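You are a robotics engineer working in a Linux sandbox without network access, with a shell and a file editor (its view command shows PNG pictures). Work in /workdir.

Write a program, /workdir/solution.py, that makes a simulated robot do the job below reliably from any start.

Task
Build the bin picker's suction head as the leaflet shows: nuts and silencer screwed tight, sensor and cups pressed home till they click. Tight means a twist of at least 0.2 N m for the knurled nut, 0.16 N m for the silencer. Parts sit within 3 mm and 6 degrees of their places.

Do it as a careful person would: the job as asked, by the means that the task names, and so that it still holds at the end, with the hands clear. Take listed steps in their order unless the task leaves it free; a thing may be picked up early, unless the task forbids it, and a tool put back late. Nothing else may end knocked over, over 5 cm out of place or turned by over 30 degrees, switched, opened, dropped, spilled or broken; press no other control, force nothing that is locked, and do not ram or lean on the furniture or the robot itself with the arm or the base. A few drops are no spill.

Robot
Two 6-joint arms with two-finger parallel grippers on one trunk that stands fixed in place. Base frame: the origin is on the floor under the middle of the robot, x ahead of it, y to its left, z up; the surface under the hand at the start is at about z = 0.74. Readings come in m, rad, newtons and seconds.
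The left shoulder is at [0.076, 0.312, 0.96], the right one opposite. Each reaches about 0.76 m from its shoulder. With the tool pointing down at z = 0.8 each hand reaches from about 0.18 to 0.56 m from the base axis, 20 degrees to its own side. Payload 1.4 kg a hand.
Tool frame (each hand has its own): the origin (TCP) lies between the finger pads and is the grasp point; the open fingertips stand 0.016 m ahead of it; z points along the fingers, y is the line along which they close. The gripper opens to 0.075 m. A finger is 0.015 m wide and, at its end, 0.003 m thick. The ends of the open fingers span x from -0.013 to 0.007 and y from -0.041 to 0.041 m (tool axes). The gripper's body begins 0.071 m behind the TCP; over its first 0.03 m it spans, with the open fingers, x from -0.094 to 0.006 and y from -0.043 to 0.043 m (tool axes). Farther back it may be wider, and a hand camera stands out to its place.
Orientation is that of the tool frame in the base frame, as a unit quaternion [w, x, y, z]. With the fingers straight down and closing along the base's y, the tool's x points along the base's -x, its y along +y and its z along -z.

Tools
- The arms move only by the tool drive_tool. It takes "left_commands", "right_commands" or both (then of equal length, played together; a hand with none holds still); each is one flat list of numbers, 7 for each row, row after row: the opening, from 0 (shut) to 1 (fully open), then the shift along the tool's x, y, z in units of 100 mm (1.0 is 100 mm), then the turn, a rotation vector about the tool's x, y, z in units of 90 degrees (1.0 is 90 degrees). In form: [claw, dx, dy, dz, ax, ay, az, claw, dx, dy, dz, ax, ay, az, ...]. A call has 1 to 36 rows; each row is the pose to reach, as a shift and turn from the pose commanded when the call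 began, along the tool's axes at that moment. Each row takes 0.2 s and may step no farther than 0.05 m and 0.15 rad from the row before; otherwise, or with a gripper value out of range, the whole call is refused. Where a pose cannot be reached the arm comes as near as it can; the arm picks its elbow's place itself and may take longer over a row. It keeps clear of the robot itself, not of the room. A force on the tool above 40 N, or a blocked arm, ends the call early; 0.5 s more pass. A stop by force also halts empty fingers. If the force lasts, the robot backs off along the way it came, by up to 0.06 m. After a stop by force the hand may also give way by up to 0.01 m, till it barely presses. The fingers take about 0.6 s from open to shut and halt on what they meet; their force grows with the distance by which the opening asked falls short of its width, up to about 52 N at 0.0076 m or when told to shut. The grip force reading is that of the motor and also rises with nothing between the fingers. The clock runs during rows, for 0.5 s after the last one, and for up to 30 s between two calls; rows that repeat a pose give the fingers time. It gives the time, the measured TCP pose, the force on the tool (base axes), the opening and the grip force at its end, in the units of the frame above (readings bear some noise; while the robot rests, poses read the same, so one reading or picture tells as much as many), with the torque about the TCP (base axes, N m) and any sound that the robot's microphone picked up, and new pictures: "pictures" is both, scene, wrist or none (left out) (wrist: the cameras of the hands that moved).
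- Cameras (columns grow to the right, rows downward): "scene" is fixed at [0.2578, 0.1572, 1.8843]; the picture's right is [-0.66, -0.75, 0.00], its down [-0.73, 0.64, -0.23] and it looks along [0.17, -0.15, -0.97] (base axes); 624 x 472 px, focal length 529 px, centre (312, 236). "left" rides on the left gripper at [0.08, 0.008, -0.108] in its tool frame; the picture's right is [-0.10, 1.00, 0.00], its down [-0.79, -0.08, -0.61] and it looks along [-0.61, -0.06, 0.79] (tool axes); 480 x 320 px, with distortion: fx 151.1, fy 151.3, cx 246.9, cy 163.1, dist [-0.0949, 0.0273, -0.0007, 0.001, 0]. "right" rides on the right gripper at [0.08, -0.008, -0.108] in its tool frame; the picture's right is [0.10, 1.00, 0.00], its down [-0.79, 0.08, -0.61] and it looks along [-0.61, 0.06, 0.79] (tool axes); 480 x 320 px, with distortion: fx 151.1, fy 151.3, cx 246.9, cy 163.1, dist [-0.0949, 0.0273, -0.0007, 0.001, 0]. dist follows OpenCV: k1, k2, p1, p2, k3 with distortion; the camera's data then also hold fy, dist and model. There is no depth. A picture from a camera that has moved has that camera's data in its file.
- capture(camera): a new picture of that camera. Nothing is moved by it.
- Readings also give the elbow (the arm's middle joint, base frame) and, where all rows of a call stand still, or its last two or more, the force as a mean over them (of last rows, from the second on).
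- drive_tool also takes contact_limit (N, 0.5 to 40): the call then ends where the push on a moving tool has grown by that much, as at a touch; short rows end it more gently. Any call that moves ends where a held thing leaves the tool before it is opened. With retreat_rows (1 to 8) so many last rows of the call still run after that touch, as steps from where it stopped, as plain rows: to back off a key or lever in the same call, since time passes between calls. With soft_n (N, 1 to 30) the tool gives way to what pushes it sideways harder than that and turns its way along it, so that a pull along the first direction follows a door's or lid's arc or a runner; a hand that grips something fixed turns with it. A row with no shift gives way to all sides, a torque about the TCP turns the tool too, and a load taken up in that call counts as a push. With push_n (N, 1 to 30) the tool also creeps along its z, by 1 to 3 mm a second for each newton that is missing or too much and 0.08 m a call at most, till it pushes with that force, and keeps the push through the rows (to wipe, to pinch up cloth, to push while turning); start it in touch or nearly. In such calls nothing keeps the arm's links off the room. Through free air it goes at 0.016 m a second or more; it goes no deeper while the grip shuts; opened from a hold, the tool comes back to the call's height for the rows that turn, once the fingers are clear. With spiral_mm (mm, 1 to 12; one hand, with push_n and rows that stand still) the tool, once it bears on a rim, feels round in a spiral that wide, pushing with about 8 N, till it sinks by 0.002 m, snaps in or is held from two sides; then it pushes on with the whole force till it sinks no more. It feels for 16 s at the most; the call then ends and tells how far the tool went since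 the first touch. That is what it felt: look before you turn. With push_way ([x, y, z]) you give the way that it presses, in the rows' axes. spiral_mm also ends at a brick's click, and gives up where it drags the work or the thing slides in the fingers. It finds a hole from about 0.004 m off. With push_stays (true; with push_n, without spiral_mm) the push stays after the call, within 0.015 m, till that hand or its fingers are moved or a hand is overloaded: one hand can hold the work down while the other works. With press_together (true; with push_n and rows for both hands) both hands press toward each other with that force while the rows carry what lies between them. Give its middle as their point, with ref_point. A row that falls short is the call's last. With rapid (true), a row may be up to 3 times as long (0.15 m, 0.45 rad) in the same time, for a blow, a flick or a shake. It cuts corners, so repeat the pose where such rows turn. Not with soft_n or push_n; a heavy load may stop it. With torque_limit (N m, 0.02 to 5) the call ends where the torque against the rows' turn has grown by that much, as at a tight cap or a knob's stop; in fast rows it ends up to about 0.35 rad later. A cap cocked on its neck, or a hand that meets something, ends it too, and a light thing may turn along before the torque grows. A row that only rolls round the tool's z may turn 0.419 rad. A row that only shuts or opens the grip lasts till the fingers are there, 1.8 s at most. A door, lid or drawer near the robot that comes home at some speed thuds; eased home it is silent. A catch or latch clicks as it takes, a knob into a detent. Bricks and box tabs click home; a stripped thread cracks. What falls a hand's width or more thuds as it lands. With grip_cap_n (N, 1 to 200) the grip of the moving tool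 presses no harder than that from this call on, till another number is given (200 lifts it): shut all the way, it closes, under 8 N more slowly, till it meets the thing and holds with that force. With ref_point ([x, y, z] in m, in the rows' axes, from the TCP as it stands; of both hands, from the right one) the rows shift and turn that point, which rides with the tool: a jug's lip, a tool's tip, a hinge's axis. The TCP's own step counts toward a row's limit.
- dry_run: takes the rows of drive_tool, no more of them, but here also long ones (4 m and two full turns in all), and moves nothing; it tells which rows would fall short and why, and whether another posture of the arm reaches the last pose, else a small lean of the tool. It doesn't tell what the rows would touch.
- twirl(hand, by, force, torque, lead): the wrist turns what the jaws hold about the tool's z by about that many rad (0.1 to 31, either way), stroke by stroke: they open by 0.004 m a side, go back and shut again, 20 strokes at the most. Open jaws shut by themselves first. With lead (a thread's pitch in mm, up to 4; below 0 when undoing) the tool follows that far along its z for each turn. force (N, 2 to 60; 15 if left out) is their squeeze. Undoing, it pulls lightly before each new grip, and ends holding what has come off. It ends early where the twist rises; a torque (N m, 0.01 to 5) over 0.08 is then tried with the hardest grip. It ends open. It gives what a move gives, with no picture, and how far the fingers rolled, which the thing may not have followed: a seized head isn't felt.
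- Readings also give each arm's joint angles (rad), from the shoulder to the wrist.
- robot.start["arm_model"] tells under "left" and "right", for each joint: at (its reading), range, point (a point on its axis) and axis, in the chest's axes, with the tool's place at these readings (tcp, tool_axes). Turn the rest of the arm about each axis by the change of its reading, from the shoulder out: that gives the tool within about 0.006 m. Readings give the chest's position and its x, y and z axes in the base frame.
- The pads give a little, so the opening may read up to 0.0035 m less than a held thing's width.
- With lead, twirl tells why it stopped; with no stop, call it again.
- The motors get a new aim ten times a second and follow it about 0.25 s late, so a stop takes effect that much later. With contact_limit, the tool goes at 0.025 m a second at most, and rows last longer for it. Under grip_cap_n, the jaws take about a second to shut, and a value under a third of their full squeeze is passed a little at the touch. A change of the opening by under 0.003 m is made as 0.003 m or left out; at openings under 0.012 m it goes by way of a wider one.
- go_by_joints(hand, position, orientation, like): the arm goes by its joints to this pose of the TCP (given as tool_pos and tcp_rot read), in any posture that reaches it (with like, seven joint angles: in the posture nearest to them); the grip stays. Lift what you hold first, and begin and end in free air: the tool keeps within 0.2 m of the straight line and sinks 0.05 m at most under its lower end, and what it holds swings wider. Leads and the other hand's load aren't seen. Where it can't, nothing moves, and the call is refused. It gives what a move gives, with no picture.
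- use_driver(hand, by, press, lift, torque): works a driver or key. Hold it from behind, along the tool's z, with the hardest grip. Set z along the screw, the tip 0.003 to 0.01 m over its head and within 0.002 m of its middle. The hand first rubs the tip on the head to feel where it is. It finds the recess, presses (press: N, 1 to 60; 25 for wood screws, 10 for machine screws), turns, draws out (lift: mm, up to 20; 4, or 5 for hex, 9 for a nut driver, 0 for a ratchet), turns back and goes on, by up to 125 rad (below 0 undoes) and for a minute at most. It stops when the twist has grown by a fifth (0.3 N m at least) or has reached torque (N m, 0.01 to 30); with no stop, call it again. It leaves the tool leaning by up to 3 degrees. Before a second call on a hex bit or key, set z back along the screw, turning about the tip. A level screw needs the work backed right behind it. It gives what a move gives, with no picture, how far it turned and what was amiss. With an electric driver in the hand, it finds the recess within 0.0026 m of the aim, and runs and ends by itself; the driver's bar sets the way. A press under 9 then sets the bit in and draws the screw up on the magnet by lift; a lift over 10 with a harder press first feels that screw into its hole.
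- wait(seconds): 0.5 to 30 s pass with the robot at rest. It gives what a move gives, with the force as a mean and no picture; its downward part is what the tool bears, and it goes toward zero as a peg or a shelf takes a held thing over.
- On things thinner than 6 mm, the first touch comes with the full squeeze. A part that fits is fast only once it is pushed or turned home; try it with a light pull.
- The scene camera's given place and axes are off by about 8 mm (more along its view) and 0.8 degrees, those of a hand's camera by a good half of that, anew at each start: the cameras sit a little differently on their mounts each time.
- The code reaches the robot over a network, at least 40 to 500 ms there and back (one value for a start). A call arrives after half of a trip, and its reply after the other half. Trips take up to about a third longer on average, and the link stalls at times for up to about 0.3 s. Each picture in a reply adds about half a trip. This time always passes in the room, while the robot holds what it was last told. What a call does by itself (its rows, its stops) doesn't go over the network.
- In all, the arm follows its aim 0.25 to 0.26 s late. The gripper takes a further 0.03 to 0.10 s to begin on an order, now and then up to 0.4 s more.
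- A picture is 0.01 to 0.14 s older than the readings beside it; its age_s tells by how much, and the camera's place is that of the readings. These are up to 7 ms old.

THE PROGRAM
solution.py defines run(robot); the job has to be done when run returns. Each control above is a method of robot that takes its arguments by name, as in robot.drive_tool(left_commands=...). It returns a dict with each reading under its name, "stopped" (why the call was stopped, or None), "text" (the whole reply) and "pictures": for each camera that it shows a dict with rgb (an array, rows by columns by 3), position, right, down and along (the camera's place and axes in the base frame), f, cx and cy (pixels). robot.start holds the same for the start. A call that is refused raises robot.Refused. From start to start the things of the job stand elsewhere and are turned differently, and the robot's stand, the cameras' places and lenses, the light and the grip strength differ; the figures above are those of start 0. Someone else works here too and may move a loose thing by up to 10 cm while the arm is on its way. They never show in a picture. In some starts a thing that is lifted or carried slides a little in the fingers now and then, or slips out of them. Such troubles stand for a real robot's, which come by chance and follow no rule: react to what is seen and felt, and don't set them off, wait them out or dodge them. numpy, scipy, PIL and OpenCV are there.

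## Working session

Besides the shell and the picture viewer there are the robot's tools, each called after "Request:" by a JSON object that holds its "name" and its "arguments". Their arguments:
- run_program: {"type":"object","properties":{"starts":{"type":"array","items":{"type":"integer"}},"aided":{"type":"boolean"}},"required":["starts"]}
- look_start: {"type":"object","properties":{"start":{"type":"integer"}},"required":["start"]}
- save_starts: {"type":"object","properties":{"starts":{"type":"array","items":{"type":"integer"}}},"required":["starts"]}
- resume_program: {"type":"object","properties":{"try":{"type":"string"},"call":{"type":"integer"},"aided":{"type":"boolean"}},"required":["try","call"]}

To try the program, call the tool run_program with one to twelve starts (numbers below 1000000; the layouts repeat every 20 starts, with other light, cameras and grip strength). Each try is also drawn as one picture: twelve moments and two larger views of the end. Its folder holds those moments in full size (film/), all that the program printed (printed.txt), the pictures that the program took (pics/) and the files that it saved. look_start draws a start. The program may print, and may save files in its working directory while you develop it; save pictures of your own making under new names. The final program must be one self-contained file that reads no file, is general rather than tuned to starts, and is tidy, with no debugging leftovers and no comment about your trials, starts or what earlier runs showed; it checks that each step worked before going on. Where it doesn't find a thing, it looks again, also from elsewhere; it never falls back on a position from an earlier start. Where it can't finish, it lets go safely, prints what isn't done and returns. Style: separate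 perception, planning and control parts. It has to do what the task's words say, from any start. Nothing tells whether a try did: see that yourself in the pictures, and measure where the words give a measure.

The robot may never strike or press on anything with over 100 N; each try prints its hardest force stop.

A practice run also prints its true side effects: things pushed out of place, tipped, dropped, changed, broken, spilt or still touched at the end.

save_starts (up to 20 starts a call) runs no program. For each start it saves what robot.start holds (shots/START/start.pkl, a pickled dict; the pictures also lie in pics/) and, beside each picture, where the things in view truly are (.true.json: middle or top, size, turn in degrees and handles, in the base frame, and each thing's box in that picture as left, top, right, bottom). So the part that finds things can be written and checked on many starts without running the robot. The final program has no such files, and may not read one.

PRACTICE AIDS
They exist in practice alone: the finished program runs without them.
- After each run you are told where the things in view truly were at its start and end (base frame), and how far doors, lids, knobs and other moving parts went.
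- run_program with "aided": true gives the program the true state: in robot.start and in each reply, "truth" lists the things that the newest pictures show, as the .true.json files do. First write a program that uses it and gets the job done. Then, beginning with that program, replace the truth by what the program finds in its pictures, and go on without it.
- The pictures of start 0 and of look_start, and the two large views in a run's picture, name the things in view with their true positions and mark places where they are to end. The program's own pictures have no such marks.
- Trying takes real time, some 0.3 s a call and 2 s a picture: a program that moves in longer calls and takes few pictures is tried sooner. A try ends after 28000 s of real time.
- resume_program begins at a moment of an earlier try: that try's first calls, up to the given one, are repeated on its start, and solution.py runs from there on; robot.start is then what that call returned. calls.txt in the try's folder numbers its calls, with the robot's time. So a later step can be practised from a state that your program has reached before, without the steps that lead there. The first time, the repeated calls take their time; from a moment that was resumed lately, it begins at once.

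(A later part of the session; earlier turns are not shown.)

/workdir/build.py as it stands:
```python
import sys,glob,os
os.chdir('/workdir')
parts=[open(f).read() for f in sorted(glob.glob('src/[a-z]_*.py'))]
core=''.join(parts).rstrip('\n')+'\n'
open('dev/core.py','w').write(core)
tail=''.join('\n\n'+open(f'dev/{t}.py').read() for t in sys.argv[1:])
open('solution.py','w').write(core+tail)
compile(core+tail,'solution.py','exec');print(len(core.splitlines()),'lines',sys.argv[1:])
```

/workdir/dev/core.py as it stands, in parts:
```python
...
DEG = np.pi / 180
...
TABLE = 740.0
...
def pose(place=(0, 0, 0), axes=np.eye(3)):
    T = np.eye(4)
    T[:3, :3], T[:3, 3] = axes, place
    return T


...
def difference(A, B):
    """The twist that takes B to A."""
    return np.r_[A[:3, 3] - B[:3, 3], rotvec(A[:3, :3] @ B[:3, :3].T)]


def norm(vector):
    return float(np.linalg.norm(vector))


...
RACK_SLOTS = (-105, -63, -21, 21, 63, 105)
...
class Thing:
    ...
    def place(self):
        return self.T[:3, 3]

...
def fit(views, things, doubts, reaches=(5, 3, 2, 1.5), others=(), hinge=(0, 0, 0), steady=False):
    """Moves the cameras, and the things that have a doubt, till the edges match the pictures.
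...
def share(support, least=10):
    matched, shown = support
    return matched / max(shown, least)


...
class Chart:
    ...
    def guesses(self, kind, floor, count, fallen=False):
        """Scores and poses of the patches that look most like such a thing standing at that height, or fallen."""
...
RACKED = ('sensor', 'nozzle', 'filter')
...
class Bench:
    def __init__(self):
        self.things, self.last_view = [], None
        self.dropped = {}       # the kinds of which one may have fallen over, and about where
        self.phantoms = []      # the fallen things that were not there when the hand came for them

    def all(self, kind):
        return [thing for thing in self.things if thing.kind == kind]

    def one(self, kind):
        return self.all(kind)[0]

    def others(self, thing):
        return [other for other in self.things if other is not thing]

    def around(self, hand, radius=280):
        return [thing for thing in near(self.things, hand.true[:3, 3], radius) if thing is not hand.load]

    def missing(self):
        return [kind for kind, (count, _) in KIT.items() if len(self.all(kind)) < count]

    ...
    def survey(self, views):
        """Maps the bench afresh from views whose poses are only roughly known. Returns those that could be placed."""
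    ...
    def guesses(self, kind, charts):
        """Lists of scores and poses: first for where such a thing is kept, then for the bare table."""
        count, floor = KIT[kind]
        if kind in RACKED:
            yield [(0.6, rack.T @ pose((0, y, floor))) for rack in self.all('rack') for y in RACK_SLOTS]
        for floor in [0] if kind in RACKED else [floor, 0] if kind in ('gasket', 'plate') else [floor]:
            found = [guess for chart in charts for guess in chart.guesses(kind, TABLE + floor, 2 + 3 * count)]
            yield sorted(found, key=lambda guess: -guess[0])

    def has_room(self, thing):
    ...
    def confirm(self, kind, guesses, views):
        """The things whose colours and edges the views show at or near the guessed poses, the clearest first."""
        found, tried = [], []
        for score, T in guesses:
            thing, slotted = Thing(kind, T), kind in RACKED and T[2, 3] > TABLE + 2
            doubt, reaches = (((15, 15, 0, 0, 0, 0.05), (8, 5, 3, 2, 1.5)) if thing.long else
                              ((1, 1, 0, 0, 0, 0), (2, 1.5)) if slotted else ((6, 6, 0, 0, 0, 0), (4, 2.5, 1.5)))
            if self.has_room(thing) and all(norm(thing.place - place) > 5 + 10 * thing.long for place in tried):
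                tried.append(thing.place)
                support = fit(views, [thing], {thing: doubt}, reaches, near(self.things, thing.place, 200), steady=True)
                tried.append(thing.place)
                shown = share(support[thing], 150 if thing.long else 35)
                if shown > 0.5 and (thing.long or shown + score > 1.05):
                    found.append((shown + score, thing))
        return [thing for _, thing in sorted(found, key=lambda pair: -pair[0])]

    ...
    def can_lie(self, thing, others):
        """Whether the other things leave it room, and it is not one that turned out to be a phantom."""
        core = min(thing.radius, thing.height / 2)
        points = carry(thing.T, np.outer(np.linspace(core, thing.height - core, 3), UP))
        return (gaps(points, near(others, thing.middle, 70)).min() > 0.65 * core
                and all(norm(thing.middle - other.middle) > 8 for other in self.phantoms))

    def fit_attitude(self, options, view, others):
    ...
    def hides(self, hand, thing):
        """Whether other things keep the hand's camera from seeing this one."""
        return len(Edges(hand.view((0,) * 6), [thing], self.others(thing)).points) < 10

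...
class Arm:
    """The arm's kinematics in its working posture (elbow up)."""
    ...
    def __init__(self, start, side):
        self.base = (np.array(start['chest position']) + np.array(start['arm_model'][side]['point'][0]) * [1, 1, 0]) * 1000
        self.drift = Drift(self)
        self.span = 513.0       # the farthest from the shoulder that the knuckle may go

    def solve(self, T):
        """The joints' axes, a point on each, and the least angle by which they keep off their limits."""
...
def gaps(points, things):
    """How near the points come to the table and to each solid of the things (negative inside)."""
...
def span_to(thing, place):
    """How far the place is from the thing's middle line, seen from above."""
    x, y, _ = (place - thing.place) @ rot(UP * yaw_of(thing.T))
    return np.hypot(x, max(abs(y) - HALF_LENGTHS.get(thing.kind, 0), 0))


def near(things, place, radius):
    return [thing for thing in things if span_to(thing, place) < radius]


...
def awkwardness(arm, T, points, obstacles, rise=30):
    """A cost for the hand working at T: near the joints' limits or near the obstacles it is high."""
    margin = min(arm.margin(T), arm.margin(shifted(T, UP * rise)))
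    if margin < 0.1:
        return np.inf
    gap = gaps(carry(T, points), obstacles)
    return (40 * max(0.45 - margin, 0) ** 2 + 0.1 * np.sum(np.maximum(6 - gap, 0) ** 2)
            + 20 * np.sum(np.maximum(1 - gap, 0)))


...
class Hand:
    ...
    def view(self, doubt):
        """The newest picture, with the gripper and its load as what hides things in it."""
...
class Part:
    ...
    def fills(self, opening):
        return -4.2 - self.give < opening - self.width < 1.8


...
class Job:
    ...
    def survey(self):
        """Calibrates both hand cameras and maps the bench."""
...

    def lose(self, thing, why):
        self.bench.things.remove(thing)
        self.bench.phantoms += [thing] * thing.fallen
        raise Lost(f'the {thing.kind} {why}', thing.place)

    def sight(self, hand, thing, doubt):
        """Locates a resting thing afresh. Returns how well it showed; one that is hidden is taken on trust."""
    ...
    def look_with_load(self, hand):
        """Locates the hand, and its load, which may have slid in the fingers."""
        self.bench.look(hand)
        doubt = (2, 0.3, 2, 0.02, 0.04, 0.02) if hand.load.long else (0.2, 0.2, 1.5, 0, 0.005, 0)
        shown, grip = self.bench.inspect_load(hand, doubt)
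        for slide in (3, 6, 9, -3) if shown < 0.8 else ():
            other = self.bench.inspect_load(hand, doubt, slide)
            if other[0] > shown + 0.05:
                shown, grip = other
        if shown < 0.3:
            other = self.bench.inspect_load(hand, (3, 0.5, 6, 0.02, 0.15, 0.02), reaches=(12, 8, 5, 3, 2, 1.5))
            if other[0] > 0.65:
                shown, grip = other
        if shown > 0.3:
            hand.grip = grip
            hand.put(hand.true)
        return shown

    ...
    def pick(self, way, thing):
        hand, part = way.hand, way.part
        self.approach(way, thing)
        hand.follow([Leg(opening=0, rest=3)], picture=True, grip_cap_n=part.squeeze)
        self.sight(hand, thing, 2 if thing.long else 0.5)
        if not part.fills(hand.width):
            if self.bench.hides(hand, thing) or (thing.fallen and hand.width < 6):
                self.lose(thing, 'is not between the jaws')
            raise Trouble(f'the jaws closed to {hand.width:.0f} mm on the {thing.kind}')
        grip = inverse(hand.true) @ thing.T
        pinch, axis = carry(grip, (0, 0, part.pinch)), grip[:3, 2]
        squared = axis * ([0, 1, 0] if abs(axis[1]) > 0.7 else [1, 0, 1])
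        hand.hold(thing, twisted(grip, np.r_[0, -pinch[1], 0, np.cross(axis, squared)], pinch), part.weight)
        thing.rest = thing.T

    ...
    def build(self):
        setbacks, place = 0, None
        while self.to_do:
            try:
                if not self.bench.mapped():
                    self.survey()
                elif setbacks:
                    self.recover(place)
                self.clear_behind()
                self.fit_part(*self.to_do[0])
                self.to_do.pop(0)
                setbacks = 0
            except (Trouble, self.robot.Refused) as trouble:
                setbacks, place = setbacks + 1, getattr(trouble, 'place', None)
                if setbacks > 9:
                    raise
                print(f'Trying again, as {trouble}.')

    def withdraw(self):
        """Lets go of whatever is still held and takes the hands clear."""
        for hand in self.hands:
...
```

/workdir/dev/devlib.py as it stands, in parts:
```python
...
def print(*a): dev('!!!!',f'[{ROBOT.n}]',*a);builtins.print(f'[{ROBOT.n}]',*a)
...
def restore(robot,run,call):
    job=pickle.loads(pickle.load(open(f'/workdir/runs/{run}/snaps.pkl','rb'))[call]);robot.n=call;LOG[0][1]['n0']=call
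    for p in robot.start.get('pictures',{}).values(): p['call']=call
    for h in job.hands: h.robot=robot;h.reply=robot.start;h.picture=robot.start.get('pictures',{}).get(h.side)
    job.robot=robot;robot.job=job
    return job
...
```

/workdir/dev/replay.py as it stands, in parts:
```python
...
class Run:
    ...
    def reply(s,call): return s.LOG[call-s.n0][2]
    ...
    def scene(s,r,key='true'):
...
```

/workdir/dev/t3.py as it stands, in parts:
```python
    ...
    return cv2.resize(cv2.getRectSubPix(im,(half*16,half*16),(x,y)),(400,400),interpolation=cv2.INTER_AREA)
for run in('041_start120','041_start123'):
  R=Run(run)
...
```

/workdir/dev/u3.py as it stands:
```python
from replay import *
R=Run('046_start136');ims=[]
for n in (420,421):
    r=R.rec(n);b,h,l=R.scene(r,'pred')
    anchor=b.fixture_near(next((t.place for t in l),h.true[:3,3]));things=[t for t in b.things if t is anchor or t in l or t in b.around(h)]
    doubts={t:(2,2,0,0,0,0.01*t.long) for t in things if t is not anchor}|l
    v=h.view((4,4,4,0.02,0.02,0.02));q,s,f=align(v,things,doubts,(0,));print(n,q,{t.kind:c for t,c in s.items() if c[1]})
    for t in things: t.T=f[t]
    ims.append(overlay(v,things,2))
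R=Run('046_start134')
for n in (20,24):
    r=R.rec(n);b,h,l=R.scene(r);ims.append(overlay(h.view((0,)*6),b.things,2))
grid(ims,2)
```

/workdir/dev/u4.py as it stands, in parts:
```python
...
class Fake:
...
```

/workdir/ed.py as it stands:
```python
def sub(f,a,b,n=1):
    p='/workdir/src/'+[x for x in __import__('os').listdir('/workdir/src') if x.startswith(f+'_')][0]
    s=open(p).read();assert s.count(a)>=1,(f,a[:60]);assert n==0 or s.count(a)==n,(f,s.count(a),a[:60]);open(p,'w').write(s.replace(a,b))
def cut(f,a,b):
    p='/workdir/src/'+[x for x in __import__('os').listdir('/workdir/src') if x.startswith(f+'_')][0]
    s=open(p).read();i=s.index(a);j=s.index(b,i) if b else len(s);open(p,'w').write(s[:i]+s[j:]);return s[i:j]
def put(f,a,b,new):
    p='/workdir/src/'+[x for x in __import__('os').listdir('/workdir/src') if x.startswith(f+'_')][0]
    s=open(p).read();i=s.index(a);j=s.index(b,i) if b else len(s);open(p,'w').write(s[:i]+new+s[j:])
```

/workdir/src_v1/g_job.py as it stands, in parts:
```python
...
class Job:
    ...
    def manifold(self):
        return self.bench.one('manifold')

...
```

```bash
cd /workdir; cat > /tmp/e.py <<'E'
import sys;sys.path.insert(0,'/workdir')
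from ed import *
sub('d','''        return [thing for thing in near(self.things, hand.true[:3, 3], radius) if thing is not hand.load]
''','''        """The things near the hand, but for its load; those that are fitted go with the manifold."""
        return [thing for thing in self.others(hand.load)
                if span_to(self.one('manifold') if thing.fitted else thing, hand.true[:3, 3]) < radius]
''')
sub('d',"# the fallen things that were not there when the hand came for them","# the things that were not there when the hand came for them")
sub('d','''        if kind in RACKED:
            yield [(0.6, rack.T @ pose((0, y, floor))) for rack in self.all('rack') for y in RACK_SLOTS]
        for floor in [0] if kind in RACKED else [floor, 0] if kind in ('gasket', 'plate') else [floor]:
            found = [guess for chart in charts for guess in chart.guesses(kind, TABLE + floor, 2 + 3 * count)]
            yield sorted(found, key=lambda guess: -guess[0])
''','''        racks = self.all('rack') if kind in RACKED else []
        yield [(0.65, rack.T @ pose((0, y, floor))) for rack in racks for y in RACK_SLOTS]
        for floor in [0] if kind in RACKED else [floor, 0] if kind in ('gasket', 'plate') else [floor]:
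            found = [(score - sum(np.clip((span_to(rack, T[:3, 3]) - 110) / 1000, 0, 0.25) for rack in racks), T)
                     for chart in charts for score, T in chart.guesses(kind, TABLE + floor, 2 + 3 * count)]
            yield sorted(found, key=lambda guess: -guess[0])

    def is_phantom(self, thing):
        return any(other.kind == thing.kind and norm(thing.middle - other.middle) < 8 for other in self.phantoms)
''')
sub('d','''                if shown > 0.5 and (thing.long or shown + score > 1.05):
''','''                if shown > (0.42 if slotted else 0.5) and (thing.long or shown + score > 1.05) and not self.is_phantom(thing):
''')
sub('d','''        return (gaps(points, near(others, thing.middle, 70)).min() > 0.65 * core
                and all(norm(thing.middle - other.middle) > 8 for other in self.phantoms))
''','''        return gaps(points, near(others, thing.middle, 70)).min() > 0.65 * core and not self.is_phantom(thing)
''')
sub('g','''    def lose(self, thing, why):
        self.bench.things.remove(thing)
        self.bench.phantoms += [thing] * thing.fallen
''','''    def lose(self, thing, why, phantom=False):
        self.bench.things.remove(thing)
        self.bench.phantoms += [thing] * (phantom or thing.fallen)
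''')
sub('g','''        if shown < 0.3:
            self.lose(thing, 'is not where it was')
''','''        if shown < 0.35:
            self.lose(thing, 'is not where it was')
''')
sub('g','''        self.sight(hand, thing, 2 if thing.long else 0.5)
        if not part.fills(hand.width):
            if self.bench.hides(hand, thing) or (thing.fallen and hand.width < 6):
                self.lose(thing, 'is not between the jaws')
''','''        shown = self.sight(hand, thing, 2 if thing.long else 0.5)
        if not part.fills(hand.width):
            if shown < 0.5 or hand.width < 6 or self.bench.hides(hand, thing):
                self.lose(thing, 'is not between the jaws', phantom=0 < shown < 0.5)
''')
sub('e','''        self.span = 513.0       # the farthest from the shoulder that the knuckle may go
''','''        self.span = 513.0       # the farthest from the shoulder that the knuckle may go
        self.shunned = []       # poses of the tool at which the present step keeps failing
''')
sub('e','''    """A cost for the hand working at T: near the joints' limits or near the obstacles it is high."""''',
'''    """A cost for the hand working at T: near the joints' limits, the obstacles or a shunned pose it is high."""''')
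sub('e','''    return (40 * max(0.45 - margin, 0) ** 2 + 0.1 * np.sum(np.maximum(6 - gap, 0) ** 2)
            + 20 * np.sum(np.maximum(1 - gap, 0)))
''','''    offs = [difference(T, other) for other in arm.shunned]
    failures = sum(norm(off[:2]) < 25 and abs(off[2]) < 60 and norm(off[3:]) < 14 * DEG for off in offs)
    return (40 * max(0.45 - margin, 0) ** 2 + 0.1 * np.sum(np.maximum(6 - gap, 0) ** 2)
            + 20 * np.sum(np.maximum(1 - gap, 0)) + 3 * failures)
''')
sub('g','''                print(f'Trying again, as {trouble}.')
''','''                print(f'Trying again, as {trouble}.')
            for hand in self.hands:
                hand.arm.shunned = hand.arm.shunned + [hand.true] if setbacks > 1 else []
''')
E
python3 /tmp/e.py && cat >> dev/devlib.py <<'E'
Arm.shunned=[]
E
python3 build.py devlib; awk 'length>125' solution.py | head -40 | cut -c1-60 | wc -l;  awk '{print length}' dev/core.py | sort -n | tail -5
```

```text
1899 lines ['devlib']
32
135
135
136
139
143
```

```bash
cd /workdir/dev; cat replay.py | head -50
```

```text
import sys,glob,pickle,cv2,numpy as np,types
sys.path.insert(0,'/workdir/dev')
from core import *
np.set_printoptions(suppress=True,linewidth=220,formatter={"float":lambda x:f"{x:.1f}"},legacy="1.25")
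class Run:
    def __init__(s,d):
        s.d=d if d.startswith('/') else '/workdir/runs/'+d
        s.LOG,s.LOOKS=pickle.load(open(s.d+'/log.pkl','rb'))[:2]
        s.n0=s.LOG[0][1].get('n0',0);s.files={}
        for cam in('left','right','scene'):
            fs=sorted(glob.glob(f'{s.d}/pics/*_{cam}.png'),key=lambda f:int(f.split('/')[-1].split('_')[0]))
            cs=[i+s.n0 for i,l in enumerate(s.LOG) if cam in l[2].get('pictures',{})]
            for c,f in zip(cs[::-1],fs[::-1]): s.files[c,cam]=f
    def reply(s,call): return s.LOG[call-s.n0][2]
    def picture(s,call,cam):
        return dict(s.reply(call)['pictures'][cam],rgb=cv2.imread(s.files[call,cam])[...,::-1].copy())
    def rec(s,call): return [r for r in s.LOOKS if r['call']==call][-1]
    def scene(s,r,key='true'):
        b=Bench();b.things=[Thing(k,T) for k,T,h in r['things']]
        for i,(t,(k,T,h)) in enumerate(zip(b.things,r['things'])):
            t.fitted=h
            if r.get('fallen',[0]*99)[i]: t.become(Thing(k,t.T,True))
            if key=='true': t.T=r['after'][i]
        h=Hand.__new__(Hand);h.side=r['side'];h.picture=s.picture(r['call'],r['side'])
        h.mount,h.gain,h.width,h.grip,h.read,h.lag=[r[k] for k in('mount','gain','width','grip','read','lag')]
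        h.grip=r.get('grip2',h.grip) if key=='true' else h.grip
        h.load=None if r['load'] is None else b.things[r['load']]
        h.drift=types.SimpleNamespace(looks=[0,0,0],learn=lambda*a:None);h.put(r.get(key,r['pred']))
        return b,h,{b.things[i]:d for i,d in r['loose'].items()}
def overlay(view,things,scale=3,box=None,others=()):
    im=np.clip(view.image,0,255).astype(np.uint8)[...,::-1]
    im=cv2.resize(im,None,fx=scale,fy=scale,interpolation=cv2.INTER_CUBIC)
    e=Edges(view,things,others);o,sh=e.seek(1.5)
    for p,a,b in zip(e.pixels,o,sh):
        cv2.circle(im,tuple(np.round((p+0.5)*scale*16-8).astype(int)),16,(0,255,0) if b>5 and abs(a)<0.8 else(255,0,255),-1,cv2.LINE_AA,4)
    if 'dist' in view.picture: im=im[::-1,::-1]
    if box: im=im[box[1]*scale:box[3]*scale,box[0]*scale:box[2]*scale]
    return np.ascontiguousarray(im)
def grid(ims,cols,out='/workdir/v/c.png'):
    ims=list(ims)
    while len(ims)%cols: ims.append(ims[0]*0)
    cv2.imwrite(out,np.vstack([np.hstack(ims[i:i+cols]) for i in range(0,len(ims),cols)]))
def show(run,calls,cols=2,scale=2,box=None,draw=True):
    ims=[]
    for c in calls:
        b,h,l=run.scene(run.rec(c));v=h.view((0,)*6)
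        if h.load: v.riders=v.riders[:1]
        im=overlay(v,b.things if draw else [],scale,box);cv2.putText(im,str(c),(3,14),0,0.5,(0,255,255),1);ims.append(im)
    grid(ims,cols)
if __name__=='__main__':
```

```bash
cd /workdir/dev; cat > u7.py <<'E'
from replay import *
import collections
D=collections.defaultdict(list)
for d in ['046_start133','046_start134','046_start140','041_start120','041_start123','041_start125','046_start138']:
    R=Run(d);seen=set()
    for r in R.LOOKS:
        if r['side']!='right' or r['call'] in seen or r['load'] is not None or 'after' not in r: continue
        if np.linalg.norm(r['true'][:2,3]-(476,-285))>260 or (r['call'],'right') not in R.files: continue
        seen.add(r['call'])
        if r['true'][2,3]<800: continue
        b,h,l=R.scene(r);v=h.view((0,)*6)
        rack=b.one('rack')
        for y in RACK_SLOTS:
            T=rack.T@pose((0,y,4))
            if any(np.linalg.norm(t.place-T[:3,3])<20 for t in b.things if t.kind!='rack'): continue
            tr=[t for t in R.reply(r['call']).get('truth',[]) if np.linalg.norm(np.array(t['centre'][:2])*1e3-T[:2,3])<25 and 'rack' not in t['name']]
            if tr: continue
            for k in RACKED:
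                t=Thing(k,T);s=fit([v],[t],{t:(1,1,0,0,0,0)},(2,1.5),near(b.things,t.place,200),steady=True)[t]
                D[k].append((share(s,35),d,r['call'],y,s))
for k,v in D.items():
    v.sort(reverse=True);print(k,len(v),[(round(x[0],2),*x[1:]) for x in v[:5]])
E
OMP_NUM_THREADS=1 OPENBLAS_NUM_THREADS=1 python3 u7.py; (OMP_NUM_THREADS=1 OPENBLAS_NUM_THREADS=1 python3 - <<'E'
from u4 import *
Job.search=lambda s,p=None:None
for d in ['046_start134','046_start136','046_start132','046_start139']:
    R=Run(d);job=Job(Fake(R));job.survey();print(d,job.bench.missing(),[t.place[:2].round() for t in job.bench.all('filter')])
E
); OMP_NUM_THREADS=1 python3 u3.py
```

```text
sensor 459 [(0.2, '046_start138', 44, -21, (7, 35)), (0.14, '046_start138', 34, 21, (5, 34)), (0.14, '041_start125', 73, -21, (5, 35)), (0.11, '046_start140', 46, 21, (4, 34)), (0.11, '046_start140', 46, -21, (4, 35))]
nozzle 459 [(0.34, '046_start133', 31, 63, (12, 30)), (0.31, '041_start120', 38, 21, (11, 30)), (0.29, '046_start140', 39, 21, (10, 30)), (0.29, '046_start134', 437, 63, (10, 30)), (0.26, '046_start138', 27, 105, (9, 30))]
filter 459 [(0.29, '046_start134', 438, 21, (10, 32)), (0.29, '046_start134', 437, 105, (10, 33)), (0.29, '046_start134', 434, -21, (10, 32)), (0.26, '046_start134', 434, 21, (9, 32)), (0.26, '046_start134', 434, -63, (9, 32))]
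046_start134 [] [array([477.0, -179.0]), array([478.0, -390.0]), array([477.0, -306.0]), array([478.0, -264.0])]
046_start136 [] [array([526.0, -316.0]), array([526.0, -358.0]), array([526.0, -441.0]), array([527.0, -231.0])]
046_start132 [] [array([487.0, -389.0]), array([482.0, -179.0]), array([484.0, -263.0]), array([485.0, -305.0])]
046_start139 [] [array([486.0, -392.0]), array([482.0, -182.0]), array([483.0, -266.0]), array([484.0, -308.0])]
420 0.9079754601226994 {'manifold': (11, 12), 'large cup': (29, 34), 'tray': (75, 75), 'silencer': (33, 42)}
421 0.8789808917197452 {'manifold': (26, 28), 'gasket': (18, 18), 'plate': (45, 56), 'tray': (88, 96), 'silencer': (56, 62), 'nut': (43, 54)}
```

Request:
{"name": "run_program", "arguments": {"starts": [136,134,145,146,147,148,149,150,151,152,153,154], "aided": true}}

```text
start 136: the program ran to its end; ended at 1421 s after 460 calls; force stops 0; side effects: none; picture: runs/047_start136/film.png
truly, at the start (base frame, m): filter cartridge middle [0.526, -0.23, 0.757], turned -90.0 degrees; filter cartridge middle [0.526, -0.314, 0.757], turned -90.0 degrees; filter cartridge middle [0.526, -0.356, 0.757], turned -90.0 degrees; filter cartridge middle [0.526, -0.44, 0.757], turned -90.0 degrees; ejector nozzle middle [0.526, -0.272, 0.764], turned -90.0 degrees; gasket middle [0.631, -0.355, 0.756], turned -90.0 degrees; cup plate middle [0.631, 0.355, 0.769], turned -90.0 degrees; knurled nut middle [0.477, 0.108, 0.748], turned -96.0 degrees; knurled nut middle [0.497, 0.057, 0.748], turned -103.0 degrees; silencer middle [0.57, -0.175, 0.758], turned -108.0 degrees; proximity sensor middle [0.526, -0.398, 0.766], turned -90.0 degrees; large suction cup middle [0.526, 0.428, 0.763], turned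 -90.0 degrees; small suction cup middle [0.526, 0.366, 0.763], turned -90.0 degrees; small suction cup middle [0.526, 0.242, 0.763], turned -90.0 degrees; large suction cup middle [0.526, 0.304, 0.763], turned -90.0 degrees
truly, at the end (base frame, m): gasket middle [0.615, 0.0, 0.806], turned -90.0 degrees; cup plate middle [0.616, 0.0, 0.823], turned -90.0 degrees; knurled nut middle [0.616, 0.104, 0.832], turned -117.0 degrees; knurled nut middle [0.616, -0.104, 0.832], turned -147.0 degrees; silencer middle [0.616, 0.16, 0.822], turned -73.0 degrees; proximity sensor middle [0.616, -0.16, 0.81], turned -64.0 degrees; large suction cup middle [0.616, 0.06, 0.845], turned -149.0 degrees; small suction cup middle [0.616, 0.02, 0.845], turned -136.0 degrees; small suction cup middle [0.616, -0.02, 0.845], turned -114.0 degrees; large suction cup middle [0.616, -0.06, 0.845], turned -144.0 degrees
[108] Trying again, as the left arm was stopped: stopped in row 10 (left hand): the held thing left the tool; the commanded pose is now the measured one.
[331] Trying again, as the silencer is not where it was.
[460] The suction head is built.

start 134: the program ran to its end; ended at 1197 s after 392 calls; force stops 0; side effects: none; picture: runs/047_start134/film.png
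truly, at the start (base frame, m): filter cartridge middle [0.476, -0.18, 0.757], turned -90.0 degrees; filter cartridge middle [0.476, -0.264, 0.757], turned -90.0 degrees; filter cartridge middle [0.476, -0.306, 0.757], turned -90.0 degrees; filter cartridge middle [0.476, -0.39, 0.757], turned -90.0 degrees; ejector nozzle middle [0.476, -0.222, 0.764], turned -90.0 degrees; gasket middle [0.581, -0.305, 0.756], turned -90.0 degrees; cup plate middle [0.581, 0.405, 0.769], turned -90.0 degrees; knurled nut middle [0.482, 0.136, 0.748], turned -57.0 degrees; knurled nut middle [0.464, 0.083, 0.748], turned -113.0 degrees; silencer middle [0.503, -0.117, 0.758], turned -115.0 degrees; proximity sensor middle [0.476, -0.348, 0.766], turned -90.0 degrees; large suction cup middle [0.476, 0.478, 0.763], turned -90.0 degrees; small suction cup middle [0.476, 0.416, 0.763], turned -90.0 degrees; small suction cup middle [0.476, 0.292, 0.763], turned -90.0 degrees; large suction cup middle [0.476, 0.354, 0.763], turned -90.0 degrees
truly, at the end (base frame, m): gasket middle [0.566, 0.05, 0.806], turned -90.0 degrees; cup plate middle [0.565, 0.051, 0.823], turned -90.0 degrees; knurled nut middle [0.566, 0.154, 0.832], turned -75.0 degrees; knurled nut middle [0.566, -0.054, 0.832], turned -155.0 degrees; silencer middle [0.566, 0.21, 0.822], turned -82.0 degrees; proximity sensor middle [0.566, -0.11, 0.81], turned -62.0 degrees; large suction cup middle [0.565, 0.111, 0.845], turned -154.0 degrees; small suction cup middle [0.565, 0.071, 0.845], turned -141.0 degrees; small suction cup middle [0.565, 0.031, 0.845], turned -117.0 degrees; large suction cup middle [0.565, -0.009, 0.845], turned -150.0 degrees
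[392] The suction head is built.

start 145: the program ran to its end; ended at 1293 s after 384 calls; force stops 0; side effects: none; picture: runs/047_start145/film.png
truly, at the start (base frame, m): filter cartridge middle [0.476, -0.18, 0.757], turned -90.0 degrees; filter cartridge middle [0.476, -0.264, 0.757], turned -90.0 degrees; filter cartridge middle [0.476, -0.306, 0.757], turned -90.0 degrees; filter cartridge middle [0.476, -0.39, 0.757], turned -90.0 degrees; ejector nozzle middle [0.476, -0.222, 0.764], turned -90.0 degrees; gasket middle [0.581, -0.305, 0.756], turned -90.0 degrees; cup plate middle [0.581, 0.405, 0.769], turned -90.0 degrees; knurled nut middle [0.416, 0.11, 0.748], turned -90.0 degrees; knurled nut middle [0.608, 0.207, 0.748], turned -110.0 degrees; silencer middle [0.61, -0.136, 0.758], turned -76.0 degrees; proximity sensor middle [0.476, -0.348, 0.766], turned -90.0 degrees; large suction cup middle [0.476, 0.478, 0.763], turned -90.0 degrees; small suction cup middle [0.476, 0.416, 0.763], turned -90.0 degrees; small suction cup middle [0.476, 0.292, 0.763], turned -90.0 degrees; large suction cup middle [0.476, 0.354, 0.763], turned -90.0 degrees
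truly, at the end (base frame, m): gasket middle [0.565, 0.05, 0.806], turned -90.0 degrees; cup plate middle [0.565, 0.05, 0.823], turned -90.0 degrees; knurled nut middle [0.566, -0.054, 0.832], turned -137.0 degrees; knurled nut middle [0.566, 0.154, 0.832], turned -178.0 degrees; silencer middle [0.566, 0.21, 0.822], turned -8.0 degrees; proximity sensor middle [0.566, -0.11, 0.81], turned -63.0 degrees; large suction cup middle [0.565, 0.11, 0.845], turned -154.0 degrees; small suction cup middle [0.565, 0.07, 0.845], turned -151.0 degrees; small suction cup middle [0.565, 0.03, 0.845], turned -117.0 degrees; large suction cup middle [0.565, -0.01, 0.845], turned -148.0 degrees
[11] Trying again, as the silencer is not where it was.
[384] The suction head is built.

start 146: the program ran to its end; ended at 1210 s after 384 calls; force stops 0; side effects: none; picture: runs/047_start146/film.png
truly, at the start (base frame, m): filter cartridge middle [0.476, -0.18, 0.757], turned -90.0 degrees; filter cartridge middle [0.475, -0.264, 0.757], turned -87.0 degrees; filter cartridge middle [0.476, -0.306, 0.757], turned -90.0 degrees; filter cartridge middle [0.476, -0.39, 0.757], turned -90.0 degrees; ejector nozzle middle [0.476, -0.222, 0.764], turned -90.0 degrees; gasket middle [0.581, -0.305, 0.756], turned -90.0 degrees; cup plate middle [0.581, 0.405, 0.769], turned -90.0 degrees; knurled nut middle [0.451, 0.041, 0.748], turned -56.0 degrees; knurled nut middle [0.5, 0.148, 0.748], turned -81.0 degrees; silencer middle [0.347, 0.009, 0.758], turned -109.0 degrees; proximity sensor middle [0.476, -0.348, 0.766], turned -90.0 degrees; large suction cup middle [0.476, 0.478, 0.763], turned -90.0 degrees; small suction cup middle [0.476, 0.416, 0.763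], turned -90.0 degrees; small suction cup middle [0.476, 0.292, 0.763], turned -90.0 degrees; large suction cup middle [0.476, 0.354, 0.763], turned -90.0 degrees
truly, at the end (base frame, m): gasket middle [0.566, 0.049, 0.806], turned -90.0 degrees; cup plate middle [0.565, 0.05, 0.823], turned -90.0 degrees; knurled nut middle [0.566, -0.054, 0.832], turned -93.0 degrees; knurled nut middle [0.566, 0.154, 0.832], turned -100.0 degrees; silencer middle [0.566, 0.21, 0.822], turned -91.0 degrees; proximity sensor middle [0.566, -0.11, 0.81], turned -63.0 degrees; large suction cup middle [0.565, 0.11, 0.845], turned -154.0 degrees; small suction cup middle [0.565, 0.07, 0.845], turned -141.0 degrees; small suction cup middle [0.565, 0.03, 0.845], turned -117.0 degrees; large suction cup middle [0.565, -0.01, 0.845], turned -150.0 degrees
[271] Trying again, as the silencer is not where it was.
[384] The suction head is built.

start 147: the program ran to its end; ended at 1206 s after 409 calls; force stops 0; side effects: none; picture: runs/047_start147/film.png
truly, at the start (base frame, m): filter cartridge middle [0.476, -0.18, 0.757], turned -90.0 degrees; filter cartridge middle [0.476, -0.264, 0.757], turned -90.0 degrees; filter cartridge middle [0.476, -0.306, 0.757], turned -90.0 degrees; filter cartridge middle [0.476, -0.39, 0.757], turned -90.0 degrees; ejector nozzle middle [0.476, -0.222, 0.764], turned -90.0 degrees; gasket middle [0.581, -0.305, 0.756], turned -90.0 degrees; cup plate middle [0.581, 0.405, 0.769], turned -90.0 degrees; knurled nut middle [0.461, 0.092, 0.748], turned -106.0 degrees; knurled nut middle [0.526, 0.187, 0.748], turned -82.0 degrees; silencer middle [0.428, -0.113, 0.758], turned -94.0 degrees; proximity sensor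 middle [0.476, -0.348, 0.766], turned -90.0 degrees; large suction cup middle [0.476, 0.478, 0.763], turned -90.0 degrees; small suction cup middle [0.476, 0.416, 0.763], turned -90.0 degrees; small suction cup middle [0.476, 0.292, 0.763], turned -90.0 degrees; large suction cup middle [0.476, 0.354, 0.763], turned -90.0 degrees
truly, at the end (base frame, m): gasket middle [0.565, 0.05, 0.806], turned -90.0 degrees; cup plate middle [0.566, 0.051, 0.823], turned -90.0 degrees; knurled nut middle [0.566, -0.054, 0.832], turned -150.0 degrees; knurled nut middle [0.566, 0.154, 0.832], turned -118.0 degrees; silencer middle [0.566, 0.21, 0.822], turned -56.0 degrees; proximity sensor middle [0.566, -0.11, 0.81], turned -62.0 degrees; large suction cup middle [0.566, 0.111, 0.845], turned -154.0 degrees; small suction cup middle [0.566, 0.071, 0.845], turned -141.0 degrees; small suction cup middle [0.565, 0.031, 0.845], turned -117.0 degrees; large suction cup middle [0.565, -0.009, 0.845], turned -149.0 degrees
[409] The suction head is built.

start 148: the program ran to its end; ended at 1377 s after 406 calls; force stops 0; side effects: none; picture: runs/047_start148/film.png
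truly, at the start (base frame, m): filter cartridge middle [0.476, -0.18, 0.757], turned -90.0 degrees; filter cartridge middle [0.476, -0.264, 0.757], turned -90.0 degrees; filter cartridge middle [0.476, -0.306, 0.757], turned -90.0 degrees; filter cartridge middle [0.476, -0.39, 0.757], turned -90.0 degrees; ejector nozzle middle [0.476, -0.222, 0.764], turned -90.0 degrees; gasket middle [0.585, -0.306, 0.756], turned -90.0 degrees; cup plate middle [0.581, 0.405, 0.769], turned -90.0 degrees; knurled nut middle [0.395, 0.089, 0.748], turned -62.0 degrees; knurled nut middle [0.477, 0.095, 0.748], turned -121.0 degrees; silencer middle [0.419, -0.017, 0.758], turned -109.0 degrees; proximity sensor middle [0.476, -0.348, 0.766], turned -90.0 degrees; large suction cup middle [0.476, 0.478, 0.763], turned -90.0 degrees; small suction cup middle [0.476, 0.416, 0.763], turned -90.0 degrees; small suction cup middle [0.476, 0.292, 0.763], turned -90.0 degrees; large suction cup middle [0.476, 0.354, 0.763], turned -90.0 degrees
truly, at the end (base frame, m): gasket middle [0.565, 0.05, 0.806], turned -90.0 degrees; cup plate middle [0.566, 0.049, 0.823], turned -90.0 degrees; knurled nut middle [0.566, -0.054, 0.832], turned -105.0 degrees; knurled nut middle [0.566, 0.154, 0.832], turned -137.0 degrees; silencer middle [0.566, 0.21, 0.822], turned -78.0 degrees; proximity sensor middle [0.566, -0.11, 0.81], turned -63.0 degrees; large suction cup middle [0.566, 0.109, 0.845], turned -154.0 degrees; small suction cup middle [0.566, 0.069, 0.845], turned -141.0 degrees; small suction cup middle [0.566, 0.029, 0.845], turned -117.0 degrees; large suction cup middle [0.566, -0.011, 0.845], turned -149.0 degrees
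[406] The suction head is built.

start 149: the program ran to its end; ended at 1156 s after 373 calls; force stops 0; side effects: none; picture: runs/047_start149/film.png
truly, at the start (base frame, m): filter cartridge middle [0.476, -0.18, 0.757], turned -90.0 degrees; filter cartridge middle [0.476, -0.264, 0.757], turned -90.0 degrees; filter cartridge middle [0.476, -0.306, 0.757], turned -90.0 degrees; filter cartridge middle [0.476, -0.39, 0.757], turned -90.0 degrees; ejector nozzle middle [0.476, -0.222, 0.764], turned -90.0 degrees; gasket middle [0.581, -0.305, 0.756], turned -90.0 degrees; cup plate middle [0.581, 0.405, 0.769], turned -90.0 degrees; knurled nut middle [0.493, 0.021, 0.748], turned -53.0 degrees; knurled nut middle [0.51, 0.213, 0.748], turned -99.0 degrees; silencer middle [0.383, -0.015, 0.758], turned -112.0 degrees; proximity sensor middle [0.476, -0.348, 0.766], turned -90.0 degrees; large suction cup middle [0.476, 0.478, 0.763], turned -90.0 degrees; small suction cup middle [0.476, 0.416, 0.763], turned -90.0 degrees; small suction cup middle [0.476, 0.292, 0.763], turned -90.0 degrees; large suction cup middle [0.476, 0.354, 0.763], turned -90.0 degrees
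truly, at the end (base frame, m): gasket middle [0.565, 0.05, 0.806], turned -90.0 degrees; cup plate middle [0.566, 0.05, 0.823], turned -90.0 degrees; knurled nut middle [0.566, -0.054, 0.832], turned -77.0 degrees; knurled nut middle [0.566, 0.154, 0.832], turned -128.0 degrees; silencer middle [0.566, 0.21, 0.822], turned -77.0 degrees; proximity sensor middle [0.566, -0.11, 0.81], turned -63.0 degrees; large suction cup middle [0.566, 0.11, 0.845], turned -154.0 degrees; small suction cup middle [0.566, 0.07, 0.845], turned -140.0 degrees; small suction cup middle [0.566, 0.03, 0.845], turned -117.0 degrees; large suction cup middle [0.566, -0.01, 0.845], turned -150.0 degrees
[373] The suction head is built.

start 150: the program ran to its end; ended at 1199 s after 365 calls; force stops 0; side effects: none; picture: runs/047_start150/film.png
truly, at the start (base frame, m): filter cartridge middle [0.476, -0.18, 0.757], turned -90.0 degrees; filter cartridge middle [0.476, -0.264, 0.757], turned -90.0 degrees; filter cartridge middle [0.476, -0.306, 0.757], turned -90.0 degrees; filter cartridge middle [0.476, -0.39, 0.757], turned -90.0 degrees; ejector nozzle middle [0.476, -0.222, 0.764], turned -90.0 degrees; gasket middle [0.581, -0.305, 0.756], turned -90.0 degrees; cup plate middle [0.581, 0.405, 0.769], turned -90.0 degrees; knurled nut middle [0.41, 0.049, 0.748], turned -74.0 degrees; knurled nut middle [0.492, 0.157, 0.748], turned -123.0 degrees; silencer middle [0.478, -0.027, 0.758], turned -58.0 degrees; proximity sensor middle [0.476, -0.348, 0.766], turned -90.0 degrees; large suction cup middle [0.476, 0.478, 0.763], turned -90.0 degrees; small suction cup middle [0.476, 0.416, 0.763], turned -90.0 degrees; small suction cup middle [0.476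, 0.292, 0.763], turned -90.0 degrees; large suction cup middle [0.476, 0.354, 0.763], turned -90.0 degrees
truly, at the end (base frame, m): gasket middle [0.565, 0.049, 0.806], turned -90.0 degrees; cup plate middle [0.565, 0.05, 0.823], turned -90.0 degrees; knurled nut middle [0.566, -0.054, 0.832], turned -122.0 degrees; knurled nut middle [0.566, 0.154, 0.832], turned -144.0 degrees; silencer middle [0.566, 0.21, 0.822], turned -34.0 degrees; proximity sensor middle [0.566, -0.11, 0.81], turned -62.0 degrees; large suction cup middle [0.565, 0.11, 0.845], turned -164.0 degrees; small suction cup middle [0.565, 0.07, 0.845], turned -140.0 degrees; small suction cup middle [0.565, 0.03, 0.845], turned -117.0 degrees; large suction cup middle [0.565, -0.01, 0.845], turned -151.0 degrees
[259] Trying again, as the silencer is not where it was.
[365] The suction head is built.

start 151: the program ran to its end; ended at 1322 s after 434 calls; force stops 0; side effects: none; picture: runs/047_start151/film.png
truly, at the start (base frame, m): filter cartridge middle [0.476, -0.18, 0.757], turned -90.0 degrees; filter cartridge middle [0.476, -0.264, 0.757], turned -90.0 degrees; filter cartridge middle [0.476, -0.306, 0.757], turned -90.0 degrees; filter cartridge middle [0.476, -0.39, 0.757], turned -90.0 degrees; ejector nozzle middle [0.476, -0.222, 0.764], turned -90.0 degrees; gasket middle [0.581, -0.305, 0.756], turned -90.0 degrees; cup plate middle [0.581, 0.405, 0.769], turned -90.0 degrees; knurled nut middle [0.444, 0.072, 0.748], turned -70.0 degrees; knurled nut middle [0.383, 0.099, 0.748], turned -64.0 degrees; silencer middle [0.428, -0.005, 0.758], turned -125.0 degrees; proximity sensor middle [0.476, -0.348, 0.766], turned -90.0 degrees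; large suction cup middle [0.476, 0.478, 0.763], turned -90.0 degrees; small suction cup middle [0.476, 0.416, 0.763], turned -90.0 degrees; small suction cup middle [0.476, 0.292, 0.763], turned -90.0 degrees; large suction cup middle [0.476, 0.354, 0.763], turned -90.0 degrees
truly, at the end (base frame, m): gasket middle [0.565, 0.049, 0.806], turned -90.0 degrees; cup plate middle [0.565, 0.049, 0.823], turned -90.0 degrees; knurled nut middle [0.566, -0.054, 0.832], turned -115.0 degrees; knurled nut middle [0.566, 0.154, 0.832], turned -73.0 degrees; silencer middle [0.566, 0.21, 0.822], turned -96.0 degrees; proximity sensor middle [0.566, -0.11, 0.81], turned -62.0 degrees; large suction cup middle [0.565, 0.109, 0.845], turned -154.0 degrees; small suction cup middle [0.565, 0.069, 0.845], turned -140.0 degrees; small suction cup middle [0.565, 0.029, 0.845], turned -117.0 degrees; large suction cup middle [0.565, -0.011, 0.845], turned -149.0 degrees
[434] The suction head is built.

start 152: the program ran to its end; ended at 1145 s after 379 calls; force stops 0; side effects: none; picture: runs/047_start152/film.png
truly, at the start (base frame, m): filter cartridge middle [0.476, -0.18, 0.757], turned -90.0 degrees; filter cartridge middle [0.476, -0.264, 0.757], turned -90.0 degrees; filter cartridge middle [0.476, -0.306, 0.757], turned -90.0 degrees; filter cartridge middle [0.476, -0.39, 0.757], turned -90.0 degrees; ejector nozzle middle [0.476, -0.222, 0.764], turned -90.0 degrees; gasket middle [0.581, -0.305, 0.756], turned -90.0 degrees; cup plate middle [0.581, 0.405, 0.769], turned -90.0 degrees; knurled nut middle [0.448, 0.014, 0.748], turned -95.0 degrees; knurled nut middle [0.496, 0.086, 0.748], turned -124.0 degrees; silencer middle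 [0.372, -0.026, 0.758], turned -105.0 degrees; proximity sensor middle [0.476, -0.348, 0.766], turned -90.0 degrees; large suction cup middle [0.476, 0.478, 0.763], turned -90.0 degrees; small suction cup middle [0.476, 0.416, 0.763], turned -90.0 degrees; small suction cup middle [0.476, 0.292, 0.763], turned -90.0 degrees; large suction cup middle [0.476, 0.354, 0.763], turned -90.0 degrees
truly, at the end (base frame, m): gasket middle [0.565, 0.049, 0.806], turned -90.0 degrees; cup plate middle [0.566, 0.05, 0.823], turned -90.0 degrees; knurled nut middle [0.566, -0.054, 0.832], turned -134.0 degrees; knurled nut middle [0.566, 0.154, 0.832], turned -157.0 degrees; silencer middle [0.566, 0.21, 0.822], turned -69.0 degrees; proximity sensor middle [0.566, -0.11, 0.81], turned -63.0 degrees; large suction cup middle [0.566, 0.11, 0.845], turned -154.0 degrees; small suction cup middle [0.566, 0.07, 0.845], turned -141.0 degrees; small suction cup middle [0.566, 0.03, 0.845], turned -117.0 degrees; large suction cup middle [0.566, -0.01, 0.845], turned -148.0 degrees
[379] The suction head is built.

start 153: the program ran to its end; ended at 1189 s after 370 calls; force stops 0; side effects: none; picture: runs/047_start153/film.png
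truly, at the start (base frame, m): filter cartridge middle [0.476, -0.18, 0.757], turned -90.0 degrees; filter cartridge middle [0.476, -0.264, 0.757], turned -90.0 degrees; filter cartridge middle [0.476, -0.306, 0.757], turned -90.0 degrees; filter cartridge middle [0.476, -0.39, 0.757], turned -90.0 degrees; ejector nozzle middle [0.476, -0.222, 0.764], turned -90.0 degrees; gasket middle [0.581, -0.305, 0.756], turned -90.0 degrees; cup plate middle [0.581, 0.405, 0.769], turned -90.0 degrees; knurled nut middle [0.452, 0.097, 0.748], turned -59.0 degrees; knurled nut middle [0.456, 0.222, 0.748], turned -84.0 degrees; silencer middle [0.486, -0.025, 0.758], turned -120.0 degrees; proximity sensor middle [0.476, -0.348, 0.766], turned -90.0 degrees; large suction cup middle [0.476, 0.478, 0.763], turned -90.0 degrees; small suction cup middle [0.476, 0.416, 0.763], turned -90.0 degrees; small suction cup middle [0.476, 0.292, 0.763], turned -90.0 degrees; large suction cup middle [0.476, 0.354, 0.763], turned -90.0 degrees
truly, at the end (base frame, m): gasket middle [0.566, 0.049, 0.806], turned -90.0 degrees; cup plate middle [0.565, 0.049, 0.823], turned -90.0 degrees; knurled nut middle [0.566, -0.054, 0.832], turned -103.0 degrees; knurled nut middle [0.566, 0.154, 0.832], turned -114.0 degrees; silencer middle [0.566, 0.21, 0.822], turned -93.0 degrees; proximity sensor middle [0.566, -0.11, 0.81], turned -62.0 degrees; large suction cup middle [0.565, 0.109, 0.845], turned -155.0 degrees; small suction cup middle [0.565, 0.069, 0.845], turned -140.0 degrees; small suction cup middle [0.565, 0.029, 0.845], turned -116.0 degrees; large suction cup middle [0.565, -0.011, 0.845], turned -149.0 degrees
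[370] The suction head is built.

start 154: the program ran to its end; ended at 2283 s after 513 calls; force stops 0; side effects: none; picture: runs/047_start154/film.png
truly, at the start (base frame, m): filter cartridge middle [0.476, -0.18, 0.757], turned -90.0 degrees; filter cartridge middle [0.476, -0.264, 0.757], turned -90.0 degrees; filter cartridge middle [0.476, -0.306, 0.757], turned -90.0 degrees; filter cartridge middle [0.476, -0.39, 0.757], turned -90.0 degrees; ejector nozzle middle [0.476, -0.222, 0.764], turned -90.0 degrees; gasket middle [0.581, -0.305, 0.756], turned -90.0 degrees; cup plate middle [0.581, 0.405, 0.769], turned -90.0 degrees; knurled nut middle [0.482, 0.136, 0.748], turned -57.0 degrees; knurled nut middle [0.464, 0.083, 0.748], turned -113.0 degrees; silencer middle [0.503, -0.117, 0.758], turned -115.0 degrees; proximity sensor middle [0.476, -0.348, 0.766], turned -90.0 degrees; large suction cup middle [0.476, 0.478, 0.763], turned -90.0 degrees; small suction cup middle [0.476, 0.416, 0.763], turned -90.0 degrees; small suction cup middle [0.476, 0.292, 0.763], turned -90.0 degrees; large suction cup middle [0.476, 0.354, 0.763], turned -90.0 degrees
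truly, at the end (base frame, m): filter cartridge middle [0.566, 0.11, 0.801], turned -60.0 degrees; filter cartridge middle [0.565, 0.069, 0.801], turned -58.0 degrees; filter cartridge middle [0.566, 0.03, 0.801], turned -56.0 degrees; filter cartridge middle [0.565, -0.011, 0.801], turned -48.0 degrees; ejector nozzle middle [0.566, 0.21, 0.808], turned -48.0 degrees; gasket middle [0.566, 0.05, 0.806], turned -90.0 degrees; cup plate middle [0.582, 0.003, 0.834], turned -95.0 degrees; knurled nut middle [0.482, 0.136, 0.748], turned -57.0 degrees; knurled nut middle [0.464, 0.083, 0.748], turned -113.0 degrees; silencer middle [0.503, -0.117, 0.758], turned -115.0 degrees; proximity sensor middle [0.476, -0.348, 0.766], turned -90.0 degrees; large suction cup middle [0.476, 0.478, 0.763], turned -90.0 degrees; small suction cup middle [0.476, 0.416, 0.763], turned -90.0 degrees; small suction cup middle [0.476, 0.292, 0.763], turned -90.0 degrees; large suction cup middle [0.476, 0.354, 0.763], turned -90.0 degrees
[83] Trying again, as the plate does not sit in its place.
[128] Trying again, as the plate cannot be found.
[176] Trying again, as the plate cannot be found.
[224] Trying again, as the plate cannot be found.
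[272] Trying again, as the plate cannot be found.
[320] Trying again, as the plate cannot be found.
[368] Trying again, as the plate cannot be found.
[416] Trying again, as the plate cannot be found.
[464] Trying again, as the plate cannot be found.
[512] Stopped, as the plate cannot be found.
[513] Not done: plate at 0 mm along the manifold, nut at 104 mm along the manifold, nut at -104 mm along the manifold, silencer at 160 mm along the manifold, sensor at -160 mm along the manifold, small cup at -20 mm along the manifold, small cup at 20 mm along the manifold, large cup at -60 mm along the manifold, large cup at 60 mm along the manifold
```

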